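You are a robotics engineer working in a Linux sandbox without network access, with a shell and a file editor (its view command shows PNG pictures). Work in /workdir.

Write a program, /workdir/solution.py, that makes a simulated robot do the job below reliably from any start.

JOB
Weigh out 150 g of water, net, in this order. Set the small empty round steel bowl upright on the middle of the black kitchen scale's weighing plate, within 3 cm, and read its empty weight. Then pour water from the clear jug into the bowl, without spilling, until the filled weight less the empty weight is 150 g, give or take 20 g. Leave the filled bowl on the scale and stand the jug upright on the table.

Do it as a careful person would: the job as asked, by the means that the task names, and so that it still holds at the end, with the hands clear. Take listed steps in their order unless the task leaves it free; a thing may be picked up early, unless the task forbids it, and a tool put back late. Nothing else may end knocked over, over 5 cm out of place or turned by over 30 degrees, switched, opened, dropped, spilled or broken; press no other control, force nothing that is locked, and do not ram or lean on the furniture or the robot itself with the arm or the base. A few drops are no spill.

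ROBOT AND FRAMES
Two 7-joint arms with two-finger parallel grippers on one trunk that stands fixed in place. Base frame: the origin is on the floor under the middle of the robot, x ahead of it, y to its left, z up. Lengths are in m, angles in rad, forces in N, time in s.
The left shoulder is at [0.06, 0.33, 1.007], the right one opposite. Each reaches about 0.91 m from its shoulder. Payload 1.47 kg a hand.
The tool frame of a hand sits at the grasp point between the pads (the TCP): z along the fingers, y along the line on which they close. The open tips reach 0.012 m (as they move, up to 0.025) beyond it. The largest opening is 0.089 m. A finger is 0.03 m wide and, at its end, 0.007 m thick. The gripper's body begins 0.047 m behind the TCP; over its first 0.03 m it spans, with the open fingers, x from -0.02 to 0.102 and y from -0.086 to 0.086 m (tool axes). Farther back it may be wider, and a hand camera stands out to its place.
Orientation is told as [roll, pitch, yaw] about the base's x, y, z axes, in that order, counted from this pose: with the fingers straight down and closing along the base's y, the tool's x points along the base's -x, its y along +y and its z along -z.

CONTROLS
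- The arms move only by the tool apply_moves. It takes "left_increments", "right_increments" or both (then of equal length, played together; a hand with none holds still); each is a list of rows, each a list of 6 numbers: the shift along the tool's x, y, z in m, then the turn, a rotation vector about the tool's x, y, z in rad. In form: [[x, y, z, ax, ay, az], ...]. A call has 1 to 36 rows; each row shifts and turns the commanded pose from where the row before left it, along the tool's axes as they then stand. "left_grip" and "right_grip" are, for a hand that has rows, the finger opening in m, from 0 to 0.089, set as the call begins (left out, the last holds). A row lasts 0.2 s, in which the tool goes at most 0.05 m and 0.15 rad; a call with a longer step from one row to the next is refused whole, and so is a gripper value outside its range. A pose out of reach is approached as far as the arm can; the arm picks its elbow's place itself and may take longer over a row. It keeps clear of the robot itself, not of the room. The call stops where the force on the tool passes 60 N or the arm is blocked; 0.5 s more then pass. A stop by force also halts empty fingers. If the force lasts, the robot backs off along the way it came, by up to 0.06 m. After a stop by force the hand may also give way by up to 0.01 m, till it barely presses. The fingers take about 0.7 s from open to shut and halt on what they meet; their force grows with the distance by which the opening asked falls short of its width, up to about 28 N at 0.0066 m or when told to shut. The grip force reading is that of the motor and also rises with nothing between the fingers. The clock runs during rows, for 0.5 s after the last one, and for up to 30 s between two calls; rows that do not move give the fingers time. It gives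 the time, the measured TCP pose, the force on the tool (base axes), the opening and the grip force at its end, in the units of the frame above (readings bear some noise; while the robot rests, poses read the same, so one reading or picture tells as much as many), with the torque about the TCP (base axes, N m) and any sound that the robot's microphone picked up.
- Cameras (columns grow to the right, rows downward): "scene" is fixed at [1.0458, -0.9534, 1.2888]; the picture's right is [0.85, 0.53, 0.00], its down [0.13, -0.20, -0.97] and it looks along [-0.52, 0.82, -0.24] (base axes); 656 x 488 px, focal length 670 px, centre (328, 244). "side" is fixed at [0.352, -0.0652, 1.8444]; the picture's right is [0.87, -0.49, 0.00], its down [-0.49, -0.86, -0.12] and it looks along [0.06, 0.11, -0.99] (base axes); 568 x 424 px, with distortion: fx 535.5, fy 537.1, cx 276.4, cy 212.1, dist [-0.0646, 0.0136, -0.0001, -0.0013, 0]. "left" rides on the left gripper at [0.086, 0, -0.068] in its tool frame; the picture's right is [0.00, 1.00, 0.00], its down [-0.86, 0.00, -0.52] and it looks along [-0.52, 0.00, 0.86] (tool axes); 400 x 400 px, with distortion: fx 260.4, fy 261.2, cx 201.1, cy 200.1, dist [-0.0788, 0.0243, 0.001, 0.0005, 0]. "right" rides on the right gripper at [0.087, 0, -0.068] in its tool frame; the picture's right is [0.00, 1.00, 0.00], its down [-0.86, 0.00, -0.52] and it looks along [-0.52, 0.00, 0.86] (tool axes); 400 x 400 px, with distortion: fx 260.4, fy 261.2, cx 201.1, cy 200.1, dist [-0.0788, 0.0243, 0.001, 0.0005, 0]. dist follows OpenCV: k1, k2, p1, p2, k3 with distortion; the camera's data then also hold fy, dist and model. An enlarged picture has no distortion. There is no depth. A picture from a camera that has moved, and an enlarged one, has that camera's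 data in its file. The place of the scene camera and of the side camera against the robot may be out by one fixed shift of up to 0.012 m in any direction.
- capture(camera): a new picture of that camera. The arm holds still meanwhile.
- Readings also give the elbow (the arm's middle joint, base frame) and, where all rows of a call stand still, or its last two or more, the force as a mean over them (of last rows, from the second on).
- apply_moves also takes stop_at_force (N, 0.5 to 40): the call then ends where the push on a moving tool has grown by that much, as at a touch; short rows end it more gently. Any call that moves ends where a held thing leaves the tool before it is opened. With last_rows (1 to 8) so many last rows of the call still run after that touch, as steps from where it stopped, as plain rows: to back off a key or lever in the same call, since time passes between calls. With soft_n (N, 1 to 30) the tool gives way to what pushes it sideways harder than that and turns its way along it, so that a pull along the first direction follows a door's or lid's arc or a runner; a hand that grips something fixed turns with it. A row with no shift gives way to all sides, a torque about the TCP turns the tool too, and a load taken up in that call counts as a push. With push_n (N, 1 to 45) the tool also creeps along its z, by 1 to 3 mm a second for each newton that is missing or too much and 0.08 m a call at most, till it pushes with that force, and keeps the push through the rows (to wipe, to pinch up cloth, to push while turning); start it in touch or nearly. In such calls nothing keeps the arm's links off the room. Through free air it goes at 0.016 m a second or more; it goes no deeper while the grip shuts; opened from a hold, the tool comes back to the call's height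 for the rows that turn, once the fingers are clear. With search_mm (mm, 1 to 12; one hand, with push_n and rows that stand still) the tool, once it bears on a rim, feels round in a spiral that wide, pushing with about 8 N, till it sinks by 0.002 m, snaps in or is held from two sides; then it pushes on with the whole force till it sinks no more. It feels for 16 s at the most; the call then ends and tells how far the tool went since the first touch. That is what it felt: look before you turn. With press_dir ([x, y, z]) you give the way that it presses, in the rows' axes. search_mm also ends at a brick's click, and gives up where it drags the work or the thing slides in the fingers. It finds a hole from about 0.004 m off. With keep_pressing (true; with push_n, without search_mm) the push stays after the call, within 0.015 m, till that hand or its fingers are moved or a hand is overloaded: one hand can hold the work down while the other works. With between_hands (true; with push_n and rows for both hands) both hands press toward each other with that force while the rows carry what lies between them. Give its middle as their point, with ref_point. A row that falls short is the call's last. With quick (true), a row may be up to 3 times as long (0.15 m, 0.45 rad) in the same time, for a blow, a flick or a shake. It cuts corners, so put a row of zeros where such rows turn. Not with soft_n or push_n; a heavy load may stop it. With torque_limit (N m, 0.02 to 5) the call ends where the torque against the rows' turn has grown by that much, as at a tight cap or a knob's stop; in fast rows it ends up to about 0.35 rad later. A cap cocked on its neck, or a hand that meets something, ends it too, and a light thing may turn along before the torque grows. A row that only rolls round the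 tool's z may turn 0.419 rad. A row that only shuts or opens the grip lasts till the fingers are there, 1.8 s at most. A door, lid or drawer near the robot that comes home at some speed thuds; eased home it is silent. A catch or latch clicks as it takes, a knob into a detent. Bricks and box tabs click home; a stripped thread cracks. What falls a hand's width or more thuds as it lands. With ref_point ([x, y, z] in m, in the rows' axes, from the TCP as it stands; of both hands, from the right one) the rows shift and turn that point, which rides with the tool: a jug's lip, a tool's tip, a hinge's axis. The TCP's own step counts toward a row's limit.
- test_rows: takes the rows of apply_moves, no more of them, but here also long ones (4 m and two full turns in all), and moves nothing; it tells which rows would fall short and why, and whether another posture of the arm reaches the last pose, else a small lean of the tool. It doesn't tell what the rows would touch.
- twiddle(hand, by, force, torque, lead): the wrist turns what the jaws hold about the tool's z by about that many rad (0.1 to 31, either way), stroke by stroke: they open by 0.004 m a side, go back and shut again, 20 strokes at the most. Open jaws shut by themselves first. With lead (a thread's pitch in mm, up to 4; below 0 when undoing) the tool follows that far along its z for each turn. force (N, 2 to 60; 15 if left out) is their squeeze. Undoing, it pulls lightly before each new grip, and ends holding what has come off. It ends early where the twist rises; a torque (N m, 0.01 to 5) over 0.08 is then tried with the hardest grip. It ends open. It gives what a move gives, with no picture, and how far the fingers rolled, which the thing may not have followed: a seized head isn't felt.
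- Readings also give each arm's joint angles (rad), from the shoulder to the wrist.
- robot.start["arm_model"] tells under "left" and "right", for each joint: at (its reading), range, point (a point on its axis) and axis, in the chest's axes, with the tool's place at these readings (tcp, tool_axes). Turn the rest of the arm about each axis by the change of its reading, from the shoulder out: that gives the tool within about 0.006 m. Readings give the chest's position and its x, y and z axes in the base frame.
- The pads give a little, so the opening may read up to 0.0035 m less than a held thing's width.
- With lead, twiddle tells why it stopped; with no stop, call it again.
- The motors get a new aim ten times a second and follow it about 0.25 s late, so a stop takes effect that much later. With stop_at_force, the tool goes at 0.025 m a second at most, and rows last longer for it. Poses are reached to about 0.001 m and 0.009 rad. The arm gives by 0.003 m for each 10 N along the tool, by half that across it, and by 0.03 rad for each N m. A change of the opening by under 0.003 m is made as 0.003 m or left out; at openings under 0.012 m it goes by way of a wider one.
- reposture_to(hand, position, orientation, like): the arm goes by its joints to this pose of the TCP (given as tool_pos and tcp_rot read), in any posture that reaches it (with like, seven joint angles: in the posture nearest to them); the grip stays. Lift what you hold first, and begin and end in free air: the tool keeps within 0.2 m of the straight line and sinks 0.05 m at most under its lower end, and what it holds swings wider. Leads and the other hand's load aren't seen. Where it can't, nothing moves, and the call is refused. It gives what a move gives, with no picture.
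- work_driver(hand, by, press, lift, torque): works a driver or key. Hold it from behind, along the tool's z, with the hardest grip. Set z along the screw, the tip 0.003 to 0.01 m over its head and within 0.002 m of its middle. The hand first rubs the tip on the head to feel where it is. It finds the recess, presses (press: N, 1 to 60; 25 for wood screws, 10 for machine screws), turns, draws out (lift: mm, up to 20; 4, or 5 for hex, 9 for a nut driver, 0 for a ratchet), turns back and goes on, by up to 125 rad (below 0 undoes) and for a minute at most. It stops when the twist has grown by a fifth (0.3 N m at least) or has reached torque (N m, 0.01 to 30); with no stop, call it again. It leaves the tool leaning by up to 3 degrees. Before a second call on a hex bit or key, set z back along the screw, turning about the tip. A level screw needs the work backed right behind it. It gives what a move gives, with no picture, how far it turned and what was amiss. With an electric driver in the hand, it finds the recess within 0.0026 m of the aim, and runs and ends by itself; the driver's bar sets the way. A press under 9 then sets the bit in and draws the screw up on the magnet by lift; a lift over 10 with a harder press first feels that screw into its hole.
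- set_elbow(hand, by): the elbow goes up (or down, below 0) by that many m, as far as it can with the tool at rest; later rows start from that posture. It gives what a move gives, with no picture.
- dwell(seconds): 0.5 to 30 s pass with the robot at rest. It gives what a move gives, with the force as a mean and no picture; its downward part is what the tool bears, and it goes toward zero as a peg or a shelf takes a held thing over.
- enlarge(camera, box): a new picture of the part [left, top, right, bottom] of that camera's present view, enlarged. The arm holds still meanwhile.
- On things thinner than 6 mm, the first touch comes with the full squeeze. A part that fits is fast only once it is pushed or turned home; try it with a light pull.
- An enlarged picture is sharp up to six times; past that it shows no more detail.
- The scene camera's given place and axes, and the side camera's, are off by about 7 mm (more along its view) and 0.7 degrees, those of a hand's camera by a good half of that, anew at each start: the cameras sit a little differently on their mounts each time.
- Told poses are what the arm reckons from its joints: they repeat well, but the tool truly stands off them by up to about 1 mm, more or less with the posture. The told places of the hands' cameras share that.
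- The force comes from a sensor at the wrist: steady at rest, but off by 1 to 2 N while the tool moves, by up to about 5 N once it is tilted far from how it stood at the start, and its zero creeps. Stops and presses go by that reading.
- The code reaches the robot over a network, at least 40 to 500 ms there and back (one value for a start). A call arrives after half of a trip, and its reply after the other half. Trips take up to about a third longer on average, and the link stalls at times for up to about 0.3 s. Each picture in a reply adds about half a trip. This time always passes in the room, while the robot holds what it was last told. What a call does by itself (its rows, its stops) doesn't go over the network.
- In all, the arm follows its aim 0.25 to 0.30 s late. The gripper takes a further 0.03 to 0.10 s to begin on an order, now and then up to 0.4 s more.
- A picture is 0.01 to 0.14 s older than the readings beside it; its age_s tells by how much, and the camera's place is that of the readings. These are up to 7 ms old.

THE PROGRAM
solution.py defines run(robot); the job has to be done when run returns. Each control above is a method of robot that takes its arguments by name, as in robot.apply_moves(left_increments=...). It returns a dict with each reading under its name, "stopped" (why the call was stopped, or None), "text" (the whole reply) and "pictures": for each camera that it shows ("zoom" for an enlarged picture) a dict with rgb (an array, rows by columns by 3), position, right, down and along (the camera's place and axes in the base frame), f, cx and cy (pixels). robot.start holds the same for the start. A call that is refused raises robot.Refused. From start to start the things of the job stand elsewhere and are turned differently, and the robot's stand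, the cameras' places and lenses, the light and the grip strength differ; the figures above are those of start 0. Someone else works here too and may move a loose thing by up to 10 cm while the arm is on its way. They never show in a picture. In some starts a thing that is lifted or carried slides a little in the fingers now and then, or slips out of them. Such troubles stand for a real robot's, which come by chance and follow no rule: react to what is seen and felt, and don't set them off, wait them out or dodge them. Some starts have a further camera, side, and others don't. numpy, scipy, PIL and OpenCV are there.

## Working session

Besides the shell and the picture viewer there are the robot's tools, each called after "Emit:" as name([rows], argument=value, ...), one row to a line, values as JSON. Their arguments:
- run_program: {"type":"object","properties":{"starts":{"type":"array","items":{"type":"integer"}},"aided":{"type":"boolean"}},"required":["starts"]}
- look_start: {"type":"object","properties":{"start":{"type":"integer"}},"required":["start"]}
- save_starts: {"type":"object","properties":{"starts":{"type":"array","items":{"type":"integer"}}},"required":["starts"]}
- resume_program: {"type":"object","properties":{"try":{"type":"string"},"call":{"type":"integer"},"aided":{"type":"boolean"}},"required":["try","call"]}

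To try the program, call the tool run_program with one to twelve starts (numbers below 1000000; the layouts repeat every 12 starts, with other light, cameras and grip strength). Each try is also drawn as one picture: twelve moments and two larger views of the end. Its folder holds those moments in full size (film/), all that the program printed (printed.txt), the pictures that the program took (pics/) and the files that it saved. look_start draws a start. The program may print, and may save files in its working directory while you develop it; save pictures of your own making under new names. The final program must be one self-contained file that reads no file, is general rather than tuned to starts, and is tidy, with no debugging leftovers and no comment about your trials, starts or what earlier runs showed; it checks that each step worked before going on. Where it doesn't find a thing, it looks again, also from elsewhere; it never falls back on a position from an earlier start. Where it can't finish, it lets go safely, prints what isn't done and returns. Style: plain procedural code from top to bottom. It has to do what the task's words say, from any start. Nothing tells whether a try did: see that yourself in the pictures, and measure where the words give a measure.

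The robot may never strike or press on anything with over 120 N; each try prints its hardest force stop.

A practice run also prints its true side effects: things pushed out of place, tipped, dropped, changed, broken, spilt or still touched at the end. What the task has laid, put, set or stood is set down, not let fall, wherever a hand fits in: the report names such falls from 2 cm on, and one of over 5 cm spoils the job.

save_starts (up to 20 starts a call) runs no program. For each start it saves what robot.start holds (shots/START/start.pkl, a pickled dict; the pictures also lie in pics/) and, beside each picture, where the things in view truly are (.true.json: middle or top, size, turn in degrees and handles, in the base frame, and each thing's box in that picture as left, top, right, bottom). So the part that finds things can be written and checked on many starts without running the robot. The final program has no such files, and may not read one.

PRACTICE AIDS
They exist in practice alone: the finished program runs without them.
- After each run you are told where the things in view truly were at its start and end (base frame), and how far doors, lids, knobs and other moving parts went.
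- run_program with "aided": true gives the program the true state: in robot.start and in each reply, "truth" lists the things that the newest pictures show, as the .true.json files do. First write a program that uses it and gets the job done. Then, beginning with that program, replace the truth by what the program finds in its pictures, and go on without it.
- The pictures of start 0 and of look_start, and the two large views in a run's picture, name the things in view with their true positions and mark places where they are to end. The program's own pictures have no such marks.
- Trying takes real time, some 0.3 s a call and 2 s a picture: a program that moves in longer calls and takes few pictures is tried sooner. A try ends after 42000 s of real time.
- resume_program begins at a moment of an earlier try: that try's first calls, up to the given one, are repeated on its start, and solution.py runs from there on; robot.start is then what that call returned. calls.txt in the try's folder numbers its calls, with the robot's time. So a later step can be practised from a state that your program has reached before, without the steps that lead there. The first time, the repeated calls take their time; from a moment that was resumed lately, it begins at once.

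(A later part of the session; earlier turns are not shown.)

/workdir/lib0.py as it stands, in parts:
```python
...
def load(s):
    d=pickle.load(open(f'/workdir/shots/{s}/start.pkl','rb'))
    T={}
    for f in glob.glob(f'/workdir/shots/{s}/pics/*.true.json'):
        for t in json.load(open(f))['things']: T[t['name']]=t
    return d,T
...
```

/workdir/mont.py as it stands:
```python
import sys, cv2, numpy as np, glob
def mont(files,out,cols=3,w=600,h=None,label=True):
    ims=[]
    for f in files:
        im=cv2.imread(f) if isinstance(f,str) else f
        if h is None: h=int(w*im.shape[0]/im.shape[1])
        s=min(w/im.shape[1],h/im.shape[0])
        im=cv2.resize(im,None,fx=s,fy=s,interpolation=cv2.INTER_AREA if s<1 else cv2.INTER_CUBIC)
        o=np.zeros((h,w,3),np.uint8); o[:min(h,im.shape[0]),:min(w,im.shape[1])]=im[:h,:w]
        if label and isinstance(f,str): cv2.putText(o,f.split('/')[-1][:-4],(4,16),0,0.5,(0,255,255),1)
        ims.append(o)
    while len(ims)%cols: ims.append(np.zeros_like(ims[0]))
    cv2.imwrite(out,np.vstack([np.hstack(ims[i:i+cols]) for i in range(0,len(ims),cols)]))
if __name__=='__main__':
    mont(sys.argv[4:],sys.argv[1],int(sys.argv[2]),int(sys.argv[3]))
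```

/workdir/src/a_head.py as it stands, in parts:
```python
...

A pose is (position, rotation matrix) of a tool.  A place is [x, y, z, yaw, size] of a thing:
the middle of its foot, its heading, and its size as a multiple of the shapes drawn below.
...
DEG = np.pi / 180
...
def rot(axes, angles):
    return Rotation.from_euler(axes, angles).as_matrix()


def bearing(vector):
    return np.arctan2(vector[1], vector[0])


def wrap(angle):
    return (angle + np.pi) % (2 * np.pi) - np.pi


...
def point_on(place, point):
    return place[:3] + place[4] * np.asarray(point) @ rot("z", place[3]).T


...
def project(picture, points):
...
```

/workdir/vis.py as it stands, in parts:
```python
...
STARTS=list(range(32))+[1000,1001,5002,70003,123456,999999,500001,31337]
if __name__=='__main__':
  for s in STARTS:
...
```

View /workdir/v/a.png

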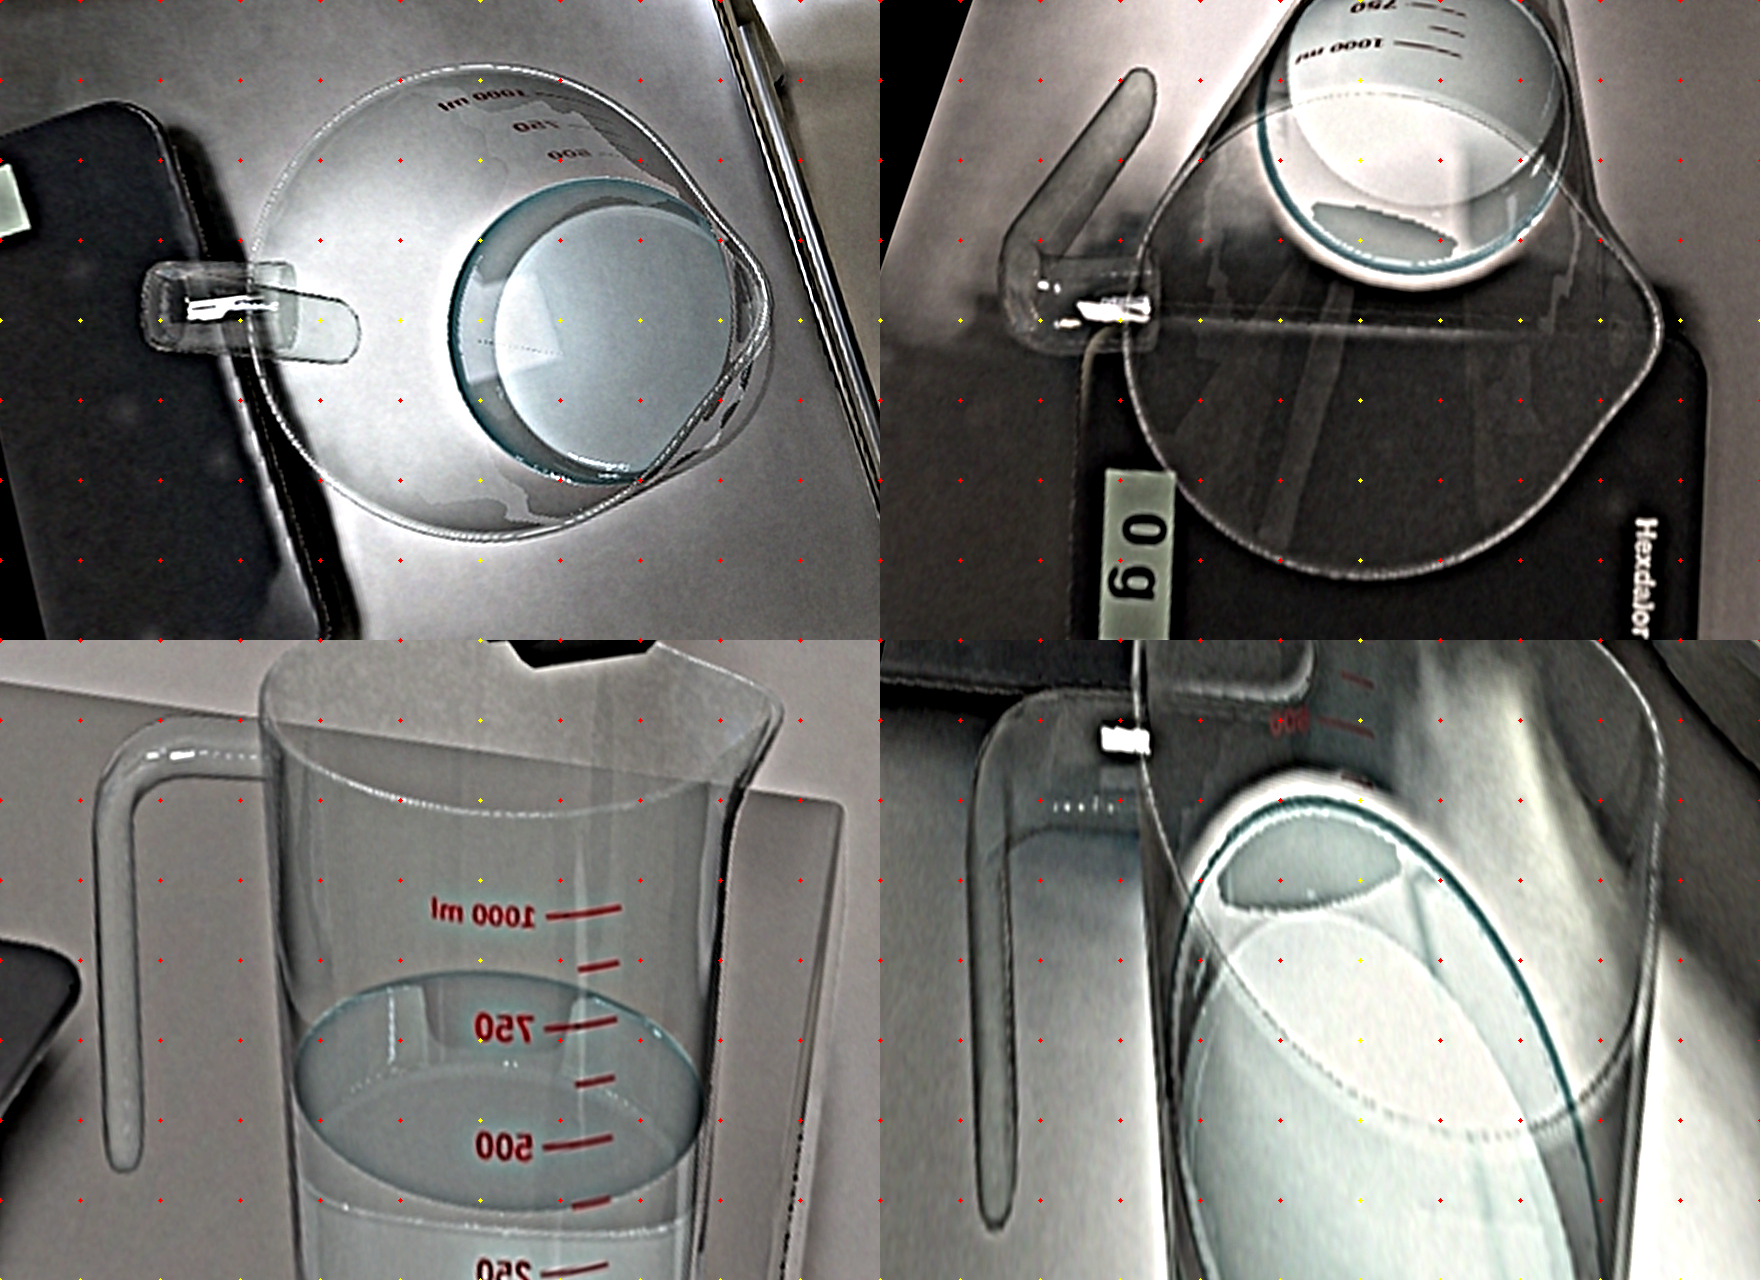

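```bash
cd /workdir && cat > fitdev.py <<'E'
exec(open('src/a_head.py').read())
PAR=dict(rimr=.059,bump=.014,bw=.33,rimz=.144,baser=.05,basez=.002,barx=-.093,barx0=-.092,barz0=.033,armz=.131,hx=.005,hy=.011,hz=.005,topr=.0595,
         b1r=.09,b1z=.074,b2r=.076,b2z=.079,sx=.085,sy0=-.128,sy1=.092,sz=.016,lx=.03,ly0=-.117,ly1=-.093)
def line(corners, step=.008):
    """A line through these corners, cut into short strokes."""
    points = np.vstack([np.linspace(a, b, int(np.linalg.norm(b - a) / step) + 1, endpoint=False)
                        for a, b in itertools.pairwise(np.array(corners))] + [corners[-1]])
    return np.stack([points[:-1], points[1:]], 1)

def ring(radius, height, spout=0.):
    angle = np.linspace(-np.pi, np.pi, 49)
    radius = radius + spout * np.exp(-(angle / PAR['bw']) ** 2)
    return line(np.c_[radius * np.cos(angle), radius * np.sin(angle), height + 0 * angle], step=1)

def oblong(half_width, front, back, height, step):
    return line([(x * half_width, y, height) for x, y in zip((-1, 1, 1, -1, -1), (front, front, back, back, front))], step)

def strokes(thing, eye, handle=True):
    P=PAR
    if thing == "bowl":
        return np.vstack([ring(P['b1r'], P['b1z']), ring(P['b2r'], P['b2z'])])
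    if thing == "scale":
        return np.vstack([oblong(P['sx'], P['sy0'], P['sy1'], P['sz'], .016), oblong(P['lx'], P['ly0'], P['ly1'], .018, .005)])
    foot, top = P['baser'], P['topr']
    graze = np.arccos(min(1, (foot + (top - foot) * eye[2] / .145) / np.hypot(*eye[:2])))
    walls = [line([(foot, 0, 0), (foot+(top-foot)*.85, 0, .145*.85)]) @ rot("z", bearing(eye) + a).T for a in (-graze, graze)]
    if not handle: return np.vstack([ring(P['rimr'], P['rimz']), ring(foot, P['basez']), *walls])
    core = line([(P['barx0'], 0, P['barz0']), (P['barx'], 0, P['armz']-.014), (P['barx']+.004, 0, P['armz']-.004), (P['barx']+.014, 0, P['armz']), (-.06, 0, P['armz'])], .006)
    girth = np.array([P['hx'], P['hy'], P['hz']])
    across = np.cross(core[:, 1] - core[:, 0], core.mean(1) - eye)[:, None] * girth
    across *= girth / np.linalg.norm(across, axis=-1, keepdims=True)
    return np.vstack([ring(P['rimr'], P['rimz'], P['bump']), ring(foot, P['basez']), *walls, core + across, core - across])

def edges(picture, blur):
    grey = cv2.GaussianBlur(picture["rgb"].astype(np.float32).mean(2), (0, 0), SIG)
    down, across = np.gradient(grey)
    field = (across + 1j * down) ** 2
    field /= abs(field) + max(KK * np.median(abs(field)), FLOOR)
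    return cv2.GaussianBlur(np.dstack([field.real, field.imag]), (0, 0), blur)
SIG,KK,FLOOR=.8,9,.3

def match(picture, field, shape, candidates):
    """How well the picture's edges run along a shape, for each candidate place: 1 at best."""
    x, y, z, yaw, size = candidates.T[..., None, None]
    flat = (shape[..., 0] + 1j * shape[..., 1]) * size * np.exp(1j * yaw)
    ends = project(picture, np.stack([x + flat.real, y + flat.imag, z + size * shape[..., 2]], -1))
    angle = 2 * np.angle((ends[:, :, 1] - ends[:, :, 0]) @ [1, 1j])
    seen = cv2.remap(field, ends.mean(2).astype(np.float32), None, cv2.INTER_LINEAR)
    return -(seen[..., 0] * np.cos(angle) + seen[..., 1] * np.sin(angle)).mean(1)

def eye_in(place, picture):
    return (picture["position"] - place[:3]) @ rot("z", place[3]) / place[4]

def around(place, *spans):
    return place + np.array(list(itertools.product(*spans)))

def fit(picture, thing, place, anyyaw=True):
    mm = picture['f'] / np.linalg.norm(picture['position'] - place[:3]) / 1000
    field = edges(picture, 1.5*mm)
    span = np.arange(-.024, .025, .003)
    if thing=='jug':
        c = around(place, span, span, [0], [0], [-.03,0,.03])
    else: c = around(place, span, span, [0], [0] if thing=='bowl' else np.arange(-8,9,2)*DEG, [-.03,0,.03] if thing=='bowl' else [0])
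    place = c[match(picture, field, strokes(thing, eye_in(place, picture), False), c).argmax()]
    field = edges(picture, 1)
    margin=0
    if thing=='jug':
        for k in (1,.5):
            c = around(place, *k*np.outer([.002,.002],[-1,0,1]),[0],[0],k*.015*np.array([-1,0,1]))
            place = c[match(picture, field, strokes(thing, eye_in(place, picture),False), c).argmax()]
        c = around(place, [0],[0],[0],np.arange(0,360,2)*DEG,[0])
        s = np.array([match(picture, field, strokes(thing, eye_in(q, picture)), q[None])[0] for q in c])
        place = c[s.argmax()]; margin=s.max()-s[abs(wrap(c[:,3]-place[3]))>20*DEG].max()
    for k in (1,1,1,.5,.5,.5,.25,.25):
        c = around(place, *[np.unique([-k*d,0,k*d]) for d in (.0015,.0015,0,DEG*(thing!='bowl'),.01)])
        s = match(picture, field, strokes(thing, eye_in(place, picture)), c)
        place = c[s.argmax()]
    return place, s.max(), margin

def draw(p,thing,P,k=1.2,col=(0,0,255)):
    im=cv2.resize(p['rgb'][...,::-1],None,fx=k,fy=k,interpolation=cv2.INTER_CUBIC)
    for a,b in (project(p,point_on(P,strokes(thing,eye_in(P,p))))+.5)*k-.5:
        a,b=a*.7+b*.3,a*.3+b*.7
        cv2.line(im,tuple((a*16).astype(int)),tuple((b*16).astype(int)),col,1,cv2.LINE_AA,4)
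    return im
import pickle,glob,sys,time
if __name__=='__main__':
    rng=np.random.default_rng(0); out=[]
    for f in sorted(glob.glob('runs/01[34]*/view_*.pkl')):
        th,c,p,T,H=pickle.load(open(f,'rb'))
        if th not in sys.argv[1]: continue
        g=T+np.r_[rng.uniform(-.01,.01,2),0,{'jug':rng.uniform(0,6),'bowl':0,'scale':-T[3]}[th],0]
        t=time.time(); P,s,m=fit(p,th,g); out.append((f,P,s))
        print(f[5:-4].replace('view_',''),'d',np.round((P-T)[:2]*1000,1),'yaw %.1f size %.3f score %.2f m %.2f t %.2f'%(wrap(P[3]-T[3])/DEG,P[4],s,m,time.time()-t))
    pickle.dump(out,open(f'v/fit_{sys.argv[1]}.pkl','wb'))
E
python3 fitdev.py jug > v/jug.txt; grep left v/jug.txt
```

```text
013_start0/04_jug_left d [ 3.1 -2.2] yaw -0.4 size 1.018 score 0.49 m 0.04 t 0.51
013_start0/14_jug_left d [ 3.5 -2.1] yaw -0.3 size 1.018 score 0.48 m 0.04 t 0.47
013_start0/27_jug_left d [ 2.7 -2.3] yaw -0.0 size 1.007 score 0.52 m 0.09 t 0.43
013_start0/33_jug_left d [-6.1  3. ] yaw 0.4 size 1.005 score 0.55 m 0.14 t 0.43
013_start0/34_jug_left d [ 5.4 -1.6] yaw 0.9 size 1.010 score 0.53 m 0.09 t 0.46
013_start11/04_jug_left d [ 2.9 -5.2] yaw -1.3 size 1.010 score 0.55 m 0.11 t 0.44
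013_start11/17_jug_left d [3.2 0.9] yaw -0.4 size 1.000 score 0.36 m 0.07 t 0.42
013_start11/23_jug_left d [4.6 0.1] yaw 0.6 size 1.005 score 0.35 m 0.04 t 0.48
013_start11/27_jug_left d [ 4.5 -1.2] yaw 0.4 size 1.010 score 0.59 m 0.06 t 0.43
013_start11/33_jug_left d [ 4.2 -0.5] yaw 0.5 size 1.010 score 0.34 m 0.04 t 0.50
013_start11/37_jug_left d [ 4.1 -2.2] yaw 0.4 size 1.015 score 0.54 m 0.08 t 0.50
013_start11/43_jug_left d [3.9 0.1] yaw 0.6 size 1.005 score 0.30 m 0.02 t 0.47
013_start11/44_jug_left d [0.9 4.1] yaw 0.5 size 1.002 score 0.39 m 0.07 t 0.47
013_start11/48_jug_left d [ 2.9 -3.3] yaw 3.1 size 1.002 score 0.39 m 0.03 t 0.42
013_start11/54_jug_left d [1.  4.2] yaw 0.9 size 1.002 score 0.40 m 0.07 t 0.48
013_start11/55_jug_left d [0.1 2.8] yaw -0.4 size 1.015 score 0.38 m 0.07 t 0.47
013_start4/04_jug_left d [ 2.8 -2. ] yaw -1.0 size 0.990 score 0.41 m 0.06 t 0.51
013_start4/17_jug_left d [ 3.3 -1.8] yaw -0.8 size 0.997 score 0.43 m 0.07 t 0.41
013_start4/23_jug_left d [-0.2 -0.1] yaw 0.3 size 0.980 score 0.28 m 0.08 t 0.40
013_start4/24_jug_left d [0.  0.3] yaw -0.0 size 0.980 score 0.30 m 0.08 t 0.44
014_start12/04_jug_left d [-0.2 -5. ] yaw -0.3 size 1.023 score 0.47 m 0.01 t 0.39
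014_start12/12_jug_left d [-2.5  2.3] yaw 0.3 size 1.000 score 0.50 m 0.09 t 0.56
014_start12/13_jug_left d [-3.4  2.3] yaw 0.5 size 1.000 score 0.45 m 0.07 t 0.68
014_start13/04_jug_left d [-4.9  8.9] yaw -76.2 size 0.995 score 0.35 m 0.00 t 0.56
014_start13/12_jug_left d [-5.3 -1.7] yaw 1.7 size 0.977 score 0.40 m 0.06 t 0.52
014_start13/13_jug_left d [-2.8 -0.6] yaw -0.0 size 0.978 score 0.42 m 0.08 t 0.44
014_start14/04_jug_left d [-0.7 -1.8] yaw -1.1 size 1.012 score 0.61 m 0.18 t 0.46
014_start14/12_jug_left d [ 2.2 -2.9] yaw -0.0 size 1.010 score 0.27 m 0.08 t 0.47
014_start14/13_jug_left d [ 1.5 -3.1] yaw -0.4 size 1.020 score 0.25 m 0.05 t 0.46
014_start15/03_jug_left d [-1.2 -1.7] yaw 51.4 size 1.005 score 0.48 m 0.01 t 0.39
014_start15/11_jug_left d [-2.5 -1.6] yaw -14.4 size 1.015 score 0.45 m 0.07 t 0.57
014_start15/12_jug_left d [-2.7 -1.7] yaw -23.9 size 1.017 score 0.40 m 0.02 t 0.47
014_start16/04_jug_left d [-0.4  3.8] yaw -0.9 size 1.018 score 0.49 m 0.10 t 0.46
014_start16/12_jug_left d [ 3.9 -4.6] yaw 0.3 size 1.018 score 0.27 m 0.09 t 0.45
014_start16/13_jug_left d [ 5.5 -5.6] yaw 63.4 size 1.040 score 0.19 m 0.02 t 0.47
014_start18/04_jug_left d [-2.4  4.8] yaw -0.2 size 1.017 score 0.48 m 0.05 t 0.46
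014_start18/12_jug_left d [-1.2 -4. ] yaw -0.8 size 1.017 score 0.44 m 0.10 t 0.46
014_start18/13_jug_left d [-4.7 -6.1] yaw -0.3 size 1.012 score 0.46 m 0.09 t 0.43
014_start19/04_jug_left d [-2.8  0.4] yaw 0.1 size 1.005 score 0.53 m 0.12 t 0.44
014_start19/12_jug_left d [-4.5 -0.5] yaw 0.1 size 1.010 score 0.54 m 0.05 t 0.47
014_start19/13_jug_left d [-6.  -0.7] yaw 0.3 size 1.015 score 0.50 m 0.06 t 0.44
014_start20/04_jug_left d [-0.1  2.9] yaw -1.0 size 1.018 score 0.51 m 0.07 t 0.47
014_start20/12_jug_left d [0.3 1.6] yaw 1.2 size 1.030 score 0.47 m 0.14 t 0.40
014_start20/13_jug_left d [-0.3  2.6] yaw 1.3 size 1.038 score 0.47 m 0.12 t 0.46
014_start21/03_jug_left d [-1.8  0.8] yaw -143.8 size 1.002 score 0.38 m 0.02 t 0.46
014_start21/11_jug_left d [-4.7 -0.2] yaw -0.1 size 0.995 score 0.48 m 0.11 t 0.42
014_start21/12_jug_left d [-4.  -0.7] yaw 0.8 size 0.995 score 0.43 m 0.07 t 0.45
014_start22/03_jug_left d [5.1 0.4] yaw -2.0 size 1.002 score 0.53 m 0.12 t 0.45
014_start22/11_jug_left d [-2.7 -1.9] yaw -0.8 size 0.993 score 0.32 m 0.07 t 0.44
014_start22/12_jug_left d [-3.3 -2.1] yaw 52.1 size 1.012 score 0.20 m 0.02 t 0.45
014_start23/04_jug_left d [-1.  -1.4] yaw 3.8 size 0.992 score 0.54 m 0.10 t 0.47
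014_start23/12_jug_left d [ 0.6 -1.3] yaw -1.3 size 0.990 score 0.31 m 0.04 t 0.47
014_start23/13_jug_left d [ 1.3 -1.3] yaw 0.8 size 0.992 score 0.29 m 0.06 t 0.44
014_start29/03_jug_left d [1.5 5.8] yaw 0.9 size 0.987 score 0.48 m 0.04 t 0.45
014_start29/11_jug_left d [1.1 3.4] yaw -0.7 size 0.987 score 0.53 m 0.07 t 0.45
014_start29/12_jug_left d [0.5 3.1] yaw -0.5 size 0.982 score 0.51 m 0.13 t 0.46
```

```bash
cd /workdir && cat > bundle.py <<'E'
import sys
import fitdev
from fitdev import *
thing=sys.argv[1]
keys={'jug':'rimr bump bw rimz baser basez barx barx0 barz0 armz hx hy hz topr','bowl':'b1r b1z b2r b2z','scale':'sx sy0 sy1 sz lx ly0 ly1'}[thing].split()
def polish(p,field,place,ks):
    for k in ks:
        c = around(place, *[np.unique([-k*d,0,k*d]) for d in (.0015,.0015,0,DEG*(thing!='bowl'),.01)])
        s = match(p, field, strokes(thing, eye_in(place, p)), c); place=c[s.argmax()]
    return place,s.max()
V=[]
for f in sorted(glob.glob(f'runs/01[34]*/view_*{thing}*.pkl')):
    th,c,p,T,H=pickle.load(open(f,'rb'))
    if c=='scene': continue
    if '013' in f and (int(f.split('view_')[1][:2])>10) and thing=='scale': continue
    mm = p['f'] / np.linalg.norm(p['position'] - T[:3]) / 1000
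    span=np.arange(-.012,.0121,.002); C=around(T,span,span,[0],[0],[-.03,-.015,0,.015,.03])
    P=C[match(p,edges(p,1.2*mm),strokes(thing,eye_in(T,p)),C).argmax()]
    F=edges(p,1); P,s=polish(p,F,P,(1,1,.5,.5,.25,.25)); V.append([f,p,F,P,T])
def total(): return np.mean([match(p,F,strokes(thing,eye_in(P,p)),P[None])[0] for f,p,F,P,T in V])
for it in range(6):
    for k in keys:
        st=.03 if k=='bw' else .0003 if k in('hx','hy','hz') else .0005; v=PAR[k]; r=[]
        for d in range(-3,4): PAR[k]=v+d*st; r.append(total())
        PAR[k]=round(v+(np.argmax(r)-3)*st,5)
    for v in V: v[3],s=polish(v[1],v[2],v[3],(.5,.5,.25,.25))
    print(it,round(total(),3),{k:float(PAR[k]) for k in keys},'size',np.mean([v[3][4] for v in V]).round(4),flush=True)
from mont import mont
sel=[v for v in V if '014' in v[0]]
mont([draw(v[1],thing,v[3]) for v in sel[::3][:12]],f'v/b_{thing}.png',4,480,480)
E
(python3 bundle.py jug > v/bj.txt &  python3 bundle.py bowl; python3 bundle.py scale; wait; cat v/bj.txt)
```

```text
0 0.416 {'b1r': 0.09, 'b1z': 0.074, 'b2r': 0.077, 'b2z': 0.0785} size 1.0295
1 0.42 {'b1r': 0.09, 'b1z': 0.074, 'b2r': 0.0775, 'b2z': 0.0785} size 1.0292
2 0.422 {'b1r': 0.09, 'b1z': 0.074, 'b2r': 0.078, 'b2z': 0.078} size 1.0294
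3 0.425 {'b1r': 0.09, 'b1z': 0.074, 'b2r': 0.0785, 'b2z': 0.078} size 1.0288
4 0.425 {'b1r': 0.09, 'b1z': 0.074, 'b2r': 0.0785, 'b2z': 0.078} size 1.0287
5 0.425 {'b1r': 0.09, 'b1z': 0.074, 'b2r': 0.0785, 'b2z': 0.078} size 1.0287
0 0.636 {'sx': 0.085, 'sy0': -0.128, 'sy1': 0.092, 'sz': 0.016, 'lx': 0.03, 'ly0': -0.117, 'ly1': -0.093} size 0.9965
1 0.636 {'sx': 0.085, 'sy0': -0.128, 'sy1': 0.092, 'sz': 0.016, 'lx': 0.03, 'ly0': -0.117, 'ly1': -0.093} size 0.9965
2 0.636 {'sx': 0.085, 'sy0': -0.128, 'sy1': 0.092, 'sz': 0.016, 'lx': 0.03, 'ly0': -0.117, 'ly1': -0.093} size 0.9965
3 0.636 {'sx': 0.085, 'sy0': -0.128, 'sy1': 0.092, 'sz': 0.016, 'lx': 0.03, 'ly0': -0.117, 'ly1': -0.093} size 0.9965
4 0.636 {'sx': 0.085, 'sy0': -0.128, 'sy1': 0.092, 'sz': 0.016, 'lx': 0.03, 'ly0': -0.117, 'ly1': -0.093} size 0.9965
5 0.636 {'sx': 0.085, 'sy0': -0.128, 'sy1': 0.092, 'sz': 0.016, 'lx': 0.03, 'ly0': -0.117, 'ly1': -0.093} size 0.9965
0 0.433 {'rimr': 0.059, 'bump': 0.013, 'bw': 0.33, 'rimz': 0.144, 'baser': 0.05, 'basez': 0.0025, 'barx': -0.0945, 'barx0': -0.0925, 'barz0': 0.033, 'armz': 0.131, 'hx': 0.005, 'hy': 0.0113, 'hz': 0.0041, 'topr': 0.0595} size 1.0038
1 0.435 {'rimr': 0.059, 'bump': 0.0125, 'bw': 0.33, 'rimz': 0.144, 'baser': 0.05, 'basez': 0.003, 'barx': -0.095, 'barx0': -0.0925, 'barz0': 0.033, 'armz': 0.131, 'hx': 0.005, 'hy': 0.0113, 'hz': 0.0041, 'topr': 0.0595} size 1.0038
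2 0.435 {'rimr': 0.059, 'bump': 0.0125, 'bw': 0.33, 'rimz': 0.144, 'baser': 0.05, 'basez': 0.003, 'barx': -0.095, 'barx0': -0.093, 'barz0': 0.033, 'armz': 0.131, 'hx': 0.005, 'hy': 0.0113, 'hz': 0.0038, 'topr': 0.0595} size 1.0037
3 0.435 {'rimr': 0.059, 'bump': 0.0125, 'bw': 0.33, 'rimz': 0.144, 'baser': 0.05, 'basez': 0.003, 'barx': -0.095, 'barx0': -0.093, 'barz0': 0.033, 'armz': 0.131, 'hx': 0.005, 'hy': 0.0113, 'hz': 0.0038, 'topr': 0.0595} size 1.0037
4 0.435 {'rimr': 0.059, 'bump': 0.0125, 'bw': 0.33, 'rimz': 0.144, 'baser': 0.05, 'basez': 0.003, 'barx': -0.095, 'barx0': -0.093, 'barz0': 0.033, 'armz': 0.131, 'hx': 0.005, 'hy': 0.0113, 'hz': 0.0038, 'topr': 0.0595} size 1.0037
5 0.435 {'rimr': 0.059, 'bump': 0.0125, 'bw': 0.33, 'rimz': 0.144, 'baser': 0.05, 'basez': 0.003, 'barx': -0.095, 'barx0': -0.093, 'barz0': 0.033, 'armz': 0.131, 'hx': 0.005, 'hy': 0.0113, 'hz': 0.0038, 'topr': 0.0595} size 1.0037
```

View /workdir/v/b_bowl.png

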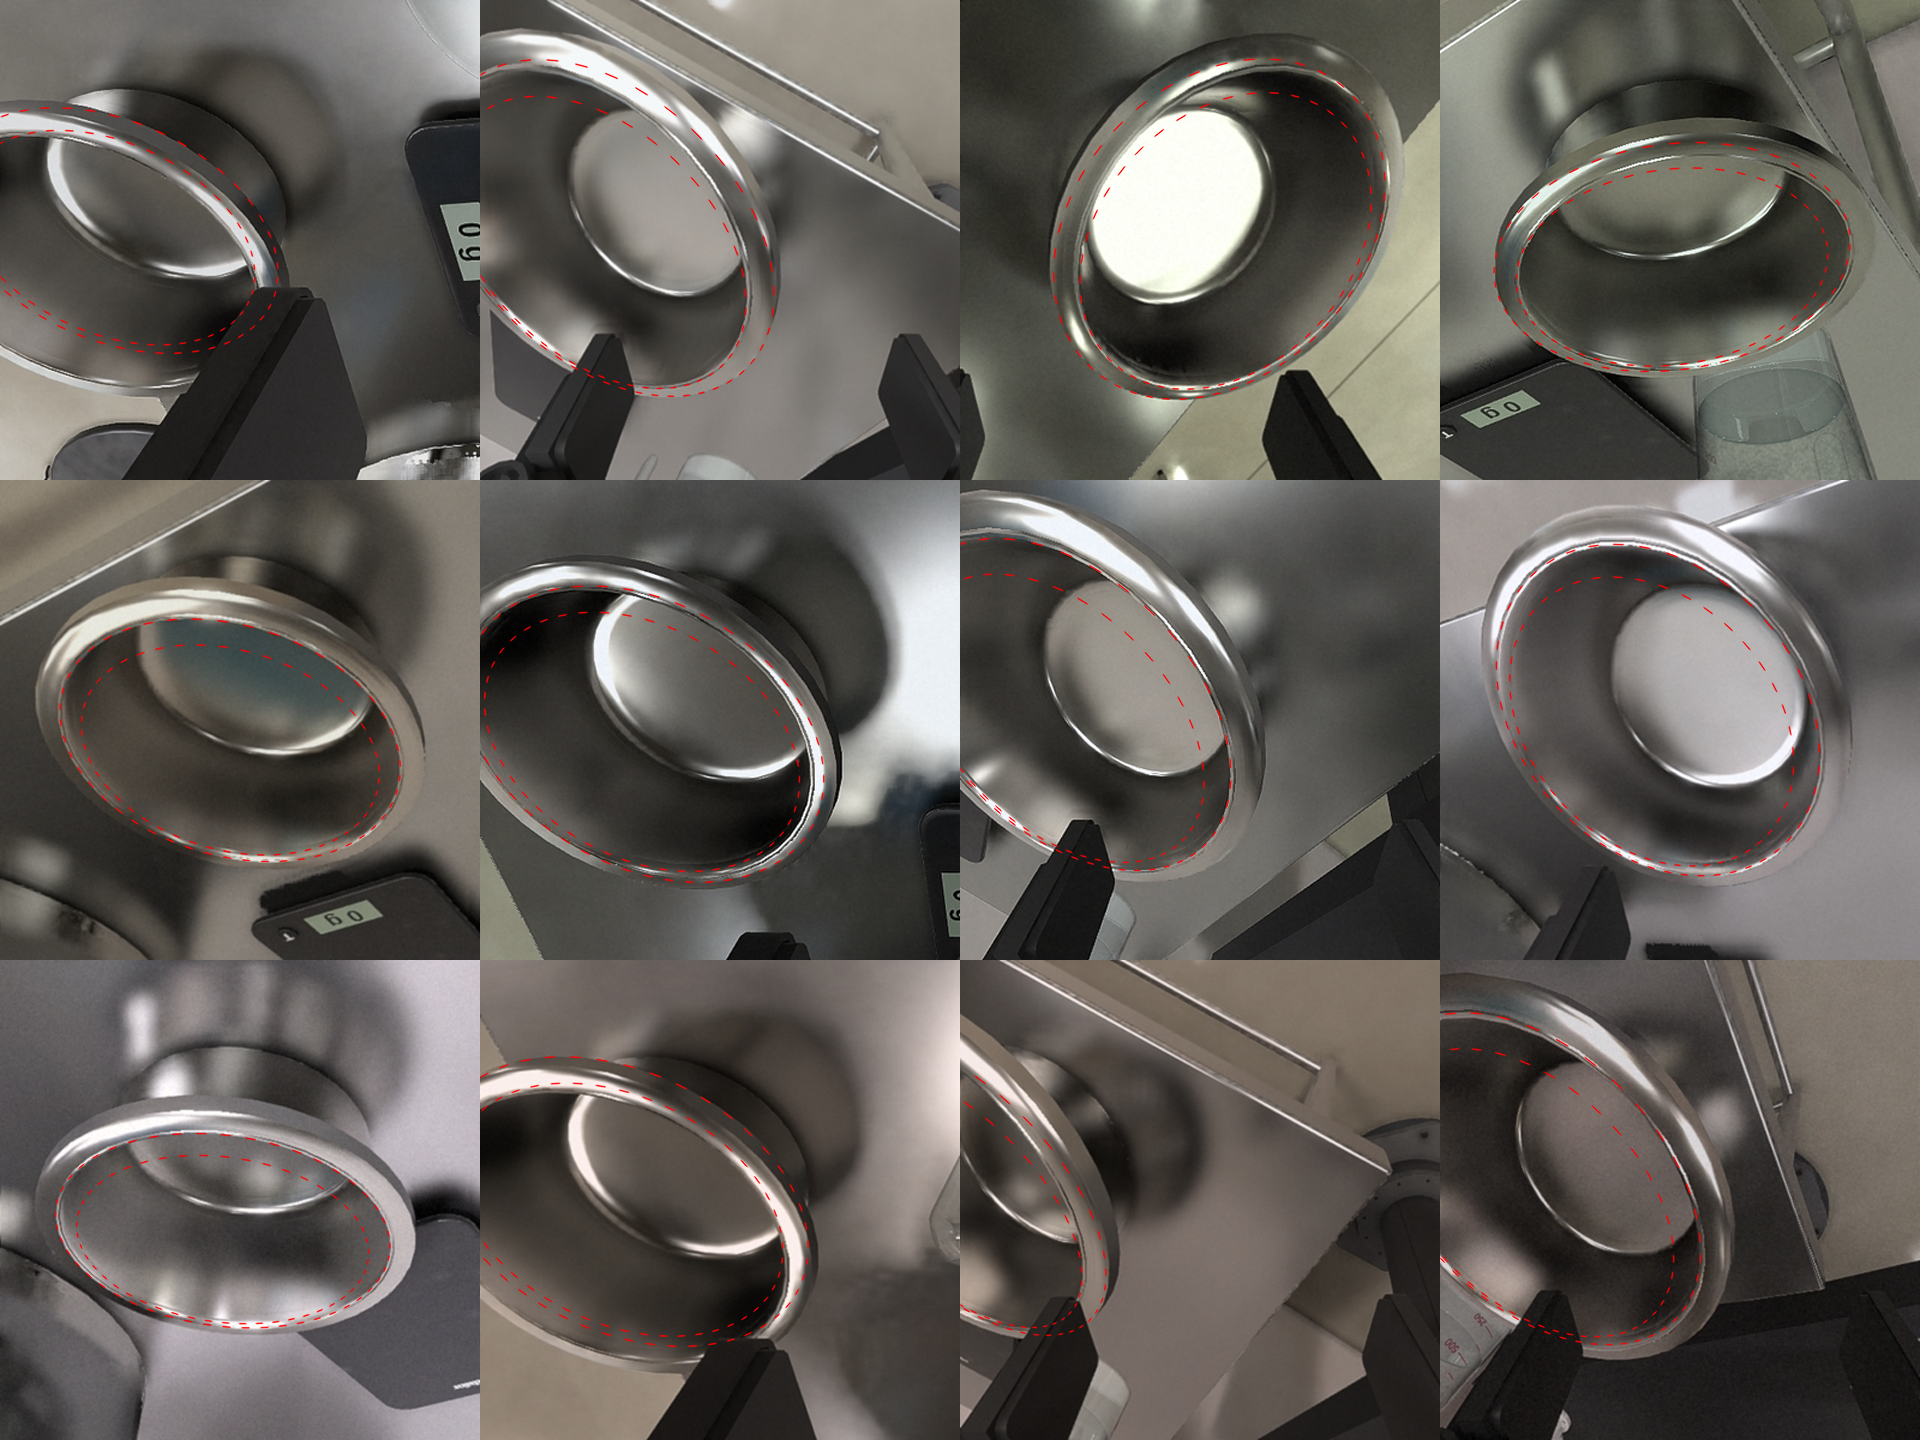

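View /workdir/v/b_jug.png

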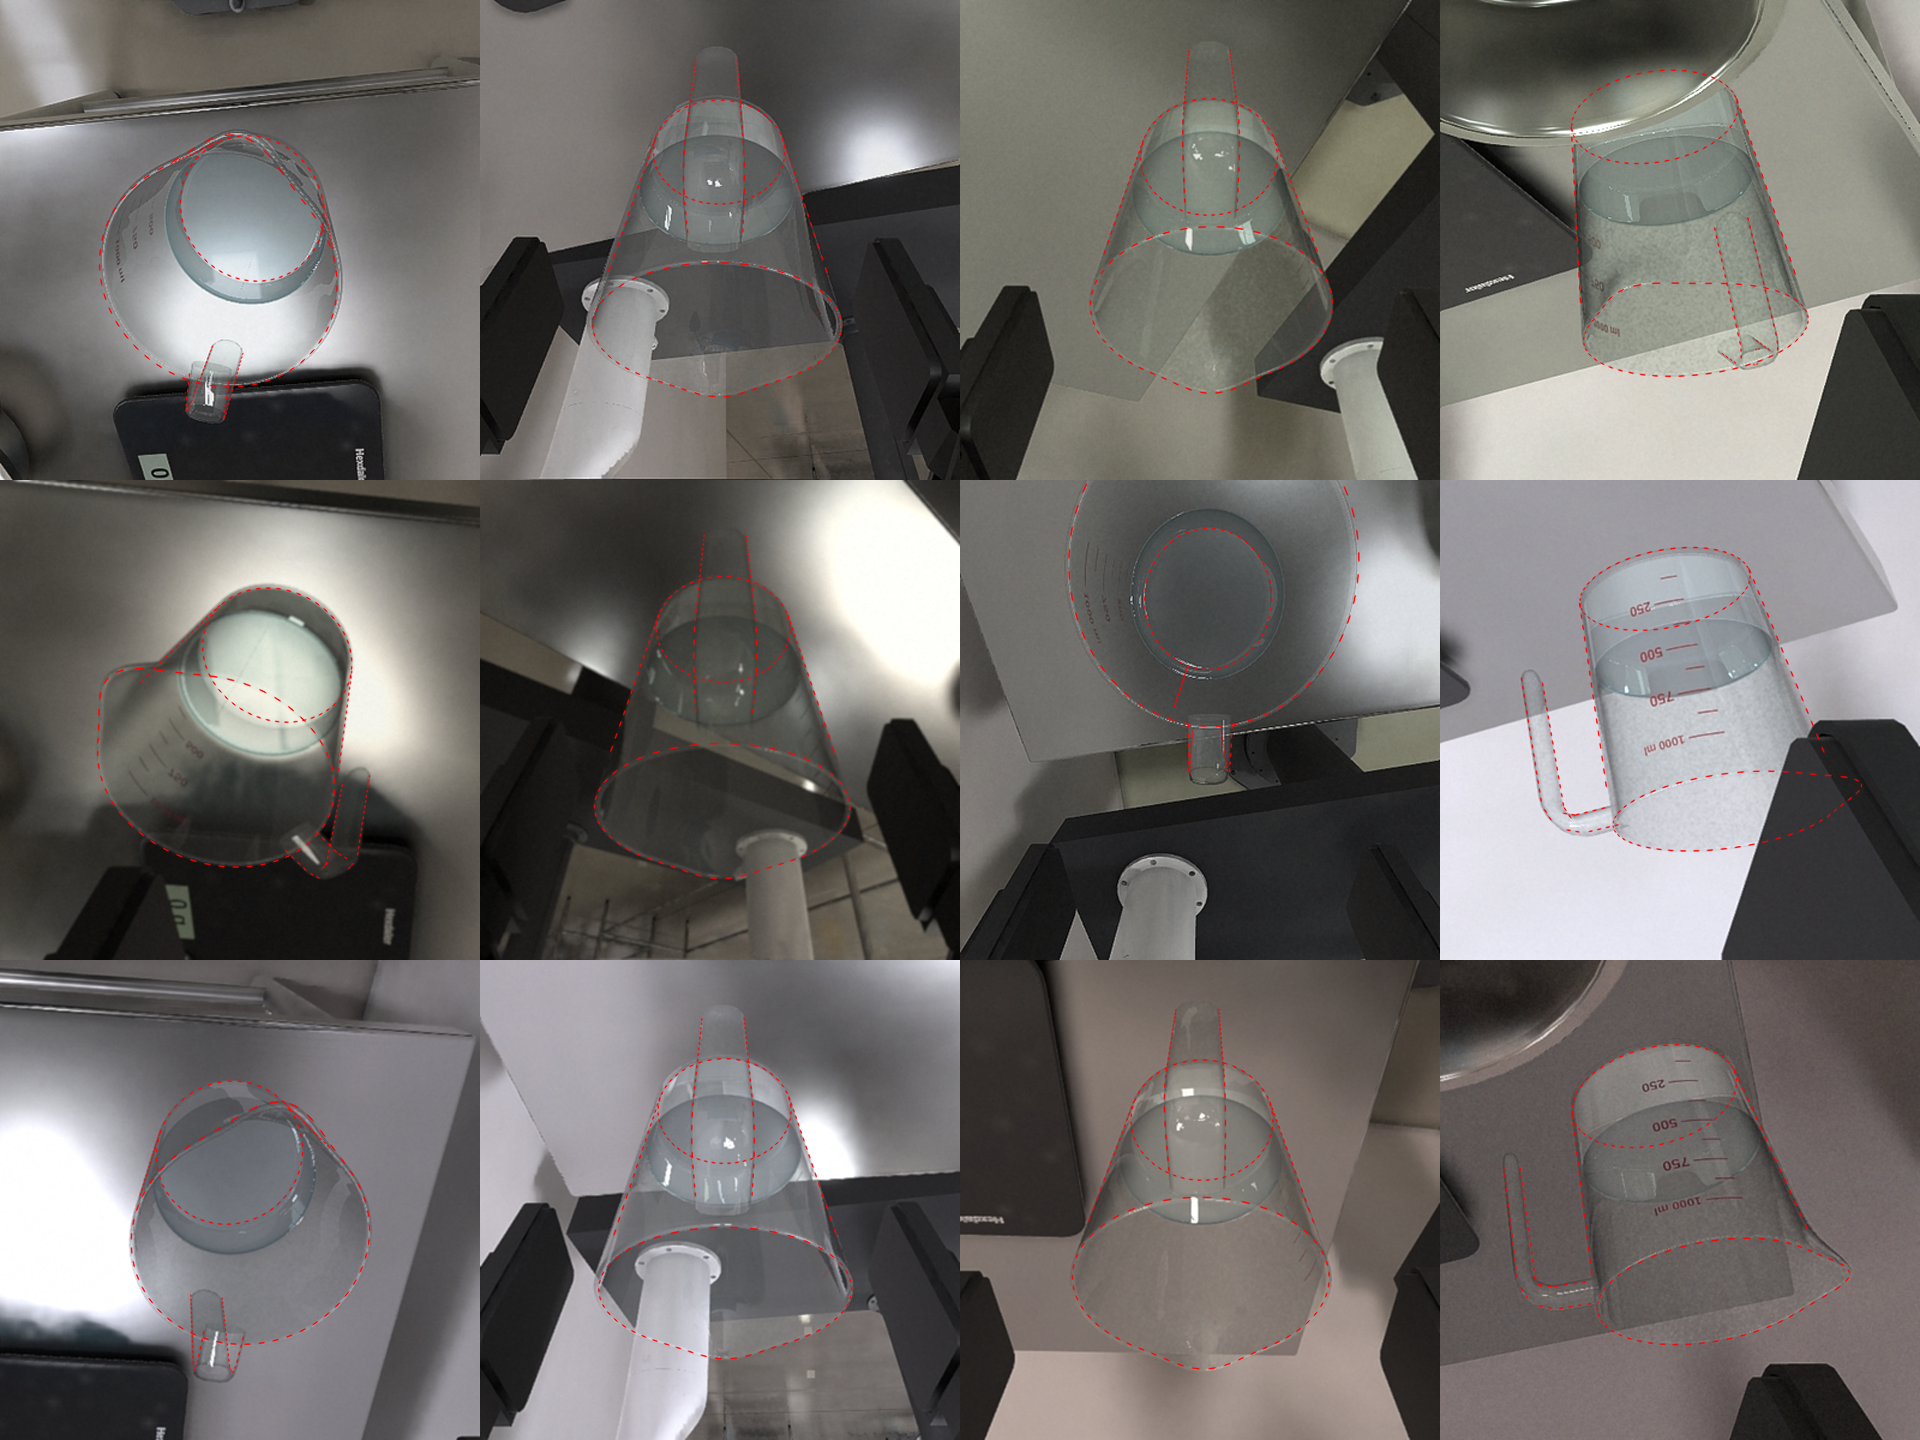

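```bash
cd /workdir && cat > t.py <<'E'
from fitdev import *
V=[]
rs=np.arange(.03,.12,.0005); zs=np.arange(-.005,.1,.001)
for f in sorted(glob.glob(f'runs/01[34]*/view_*bowl*.pkl')):
    th,c,p,T,H=pickle.load(open(f,'rb'))
    if c=='scene': continue
    V.append([f,p,edges(p,1),T.copy(),T])
def prof(p,F,P):
    out=[]
    for r in rs:
        out.append(match(p,F,ring(r,0),P+np.outer(zs,[0,0,1,0,0])))
    return np.array(out)
span=np.arange(-.01,.0101,.001)
for it in range(4):
    M=np.mean([prof(p,F,P) for f,p,F,P,T in V],0)
    mx=(M==ndimage.maximum_filter(M,(7,15)))&(M>.12)
    pk=sorted([(round(float(M[i,j]),3),round(float(rs[i]),4),round(float(zs[j]),3)) for i,j in zip(*np.nonzero(mx))])[::-1]
    print(pk[:8])
    sh=ring(pk[0][1],pk[0][2])
    for v in V:
        C=around(v[4],span,span,np.arange(-.006,.0061,.002),[0],[0]); v[3]=C[(match(v[1],v[2],sh,C)-((C-v[4])**2).sum(1)*1000).argmax()]
im=cv2.applyColorMap((np.clip(M.T[::-1]/M.max(),0,1)*255).astype(np.uint8),cv2.COLORMAP_TURBO)
im=cv2.resize(im,None,fx=5,fy=10)
for r in np.arange(.03,.12,.01):
    for z in np.arange(0,.1,.01): cv2.circle(im,(int((r-.03)*1e4+2),int((zs[-1]-z)*1e4+5)),2,(255,255,255),-1)
cv2.imwrite('v/a.png',im)
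E
python3 t.py
```

```text
[(0.409, 0.0705, 0.002), (0.397, 0.089, 0.08), (0.316, 0.0585, 0.019)]
[(0.566, 0.0705, 0.002), (0.499, 0.089, 0.078), (0.359, 0.0995, 0.077), (0.339, 0.1, 0.067), (0.135, 0.1145, 0.058)]
[(0.566, 0.0705, 0.002), (0.499, 0.089, 0.078), (0.359, 0.0995, 0.077), (0.339, 0.1, 0.067), (0.135, 0.1145, 0.058)]
[(0.566, 0.0705, 0.002), (0.499, 0.089, 0.078), (0.359, 0.0995, 0.077), (0.339, 0.1, 0.067), (0.135, 0.1145, 0.058)]
```

View /workdir/v/a.png

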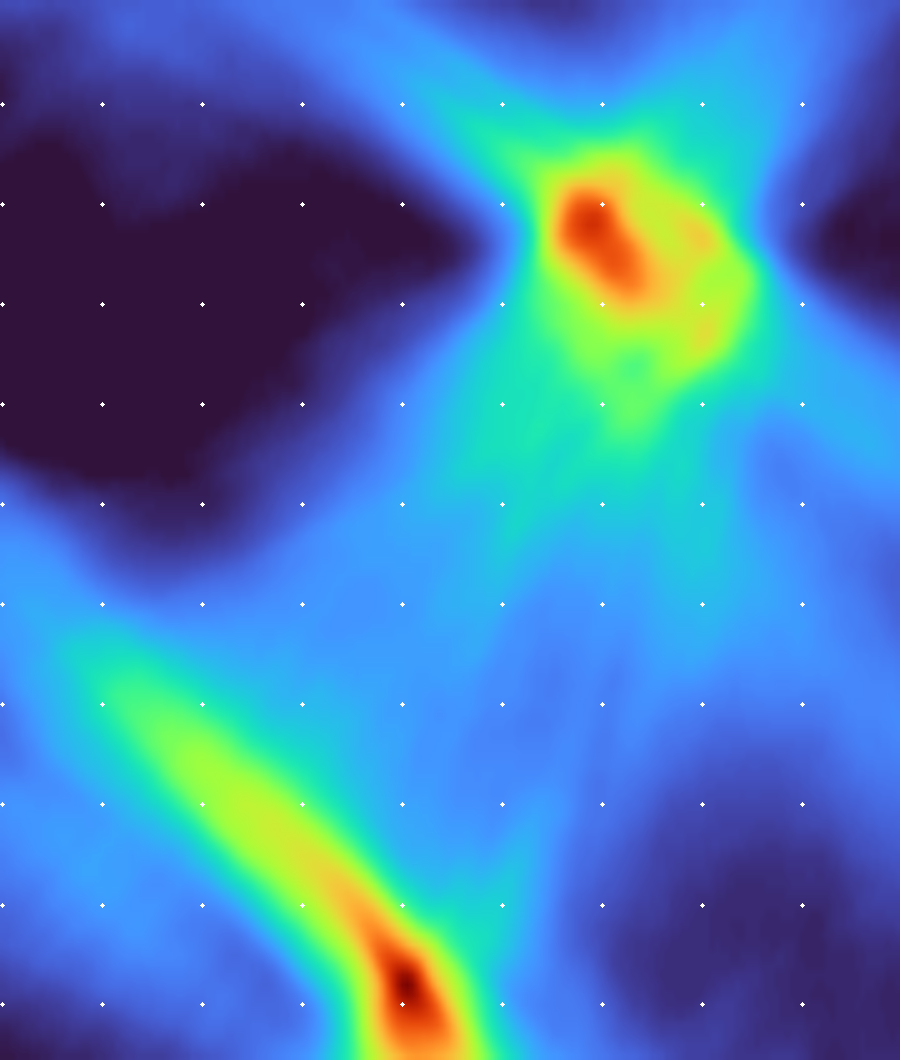

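```bash
cd /workdir
python3 - <<'E'
s=open('fitdev.py').read()
s=s.replace("b1r=.09,b1z=.074,b2r=.076,b2z=.079","b1r=.096,b1z=.074,b2r=.0705,b2z=.002,bgr=.008,bgz=.007")
s=s.replace("bump=.014","bump=.0125").replace("basez=.002,barx=-.093,barx0=-.092","basez=.003,barx=-.095,barx0=-.093").replace("hy=.011,hz=.005","hy=.0113,hz=.004")
s=s.replace("return np.vstack([ring(P['b1r'], P['b1z']), ring(P['b2r'], P['b2z'])])","return np.vstack([tube(ring(P['b1r'], P['b1z']),[P['bgr'],P['bgr'],P['bgz']],eye), ring(P['b2r'], P['b2z'])])")
s=s.replace("def strokes(","""def tube(core,girth,eye):
    across = np.cross(core[:, 1] - core[:, 0], core.mean(1) - eye)[:, None] * girth
    across *= girth / np.linalg.norm(across, axis=-1, keepdims=True)
    return np.vstack([core+across,core-across])

def strokes(""")
open('fitdev.py','w').write(s)
s=open('bundle.py').read().replace("b2r b2z'","b2r b2z bgr bgz'"); open('bundle.py','w').write(s)
E
python3 bundle.py bowl
```

```text
0 0.434 {'b1r': 0.096, 'b1z': 0.074, 'b2r': 0.0705, 'b2z': 0.0025, 'bgr': 0.008, 'bgz': 0.0075} size 0.9848
1 0.444 {'b1r': 0.096, 'b1z': 0.074, 'b2r': 0.0705, 'b2z': 0.0025, 'bgr': 0.0075, 'bgz': 0.008} size 0.9848
2 0.445 {'b1r': 0.096, 'b1z': 0.074, 'b2r': 0.071, 'b2z': 0.0025, 'bgr': 0.0075, 'bgz': 0.008} size 0.9839
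3 0.445 {'b1r': 0.096, 'b1z': 0.074, 'b2r': 0.071, 'b2z': 0.0025, 'bgr': 0.0075, 'bgz': 0.008} size 0.9839
4 0.445 {'b1r': 0.096, 'b1z': 0.074, 'b2r': 0.071, 'b2z': 0.0025, 'bgr': 0.0075, 'bgz': 0.008} size 0.9839
5 0.445 {'b1r': 0.096, 'b1z': 0.074, 'b2r': 0.071, 'b2z': 0.0025, 'bgr': 0.0075, 'bgz': 0.008} size 0.9839
```

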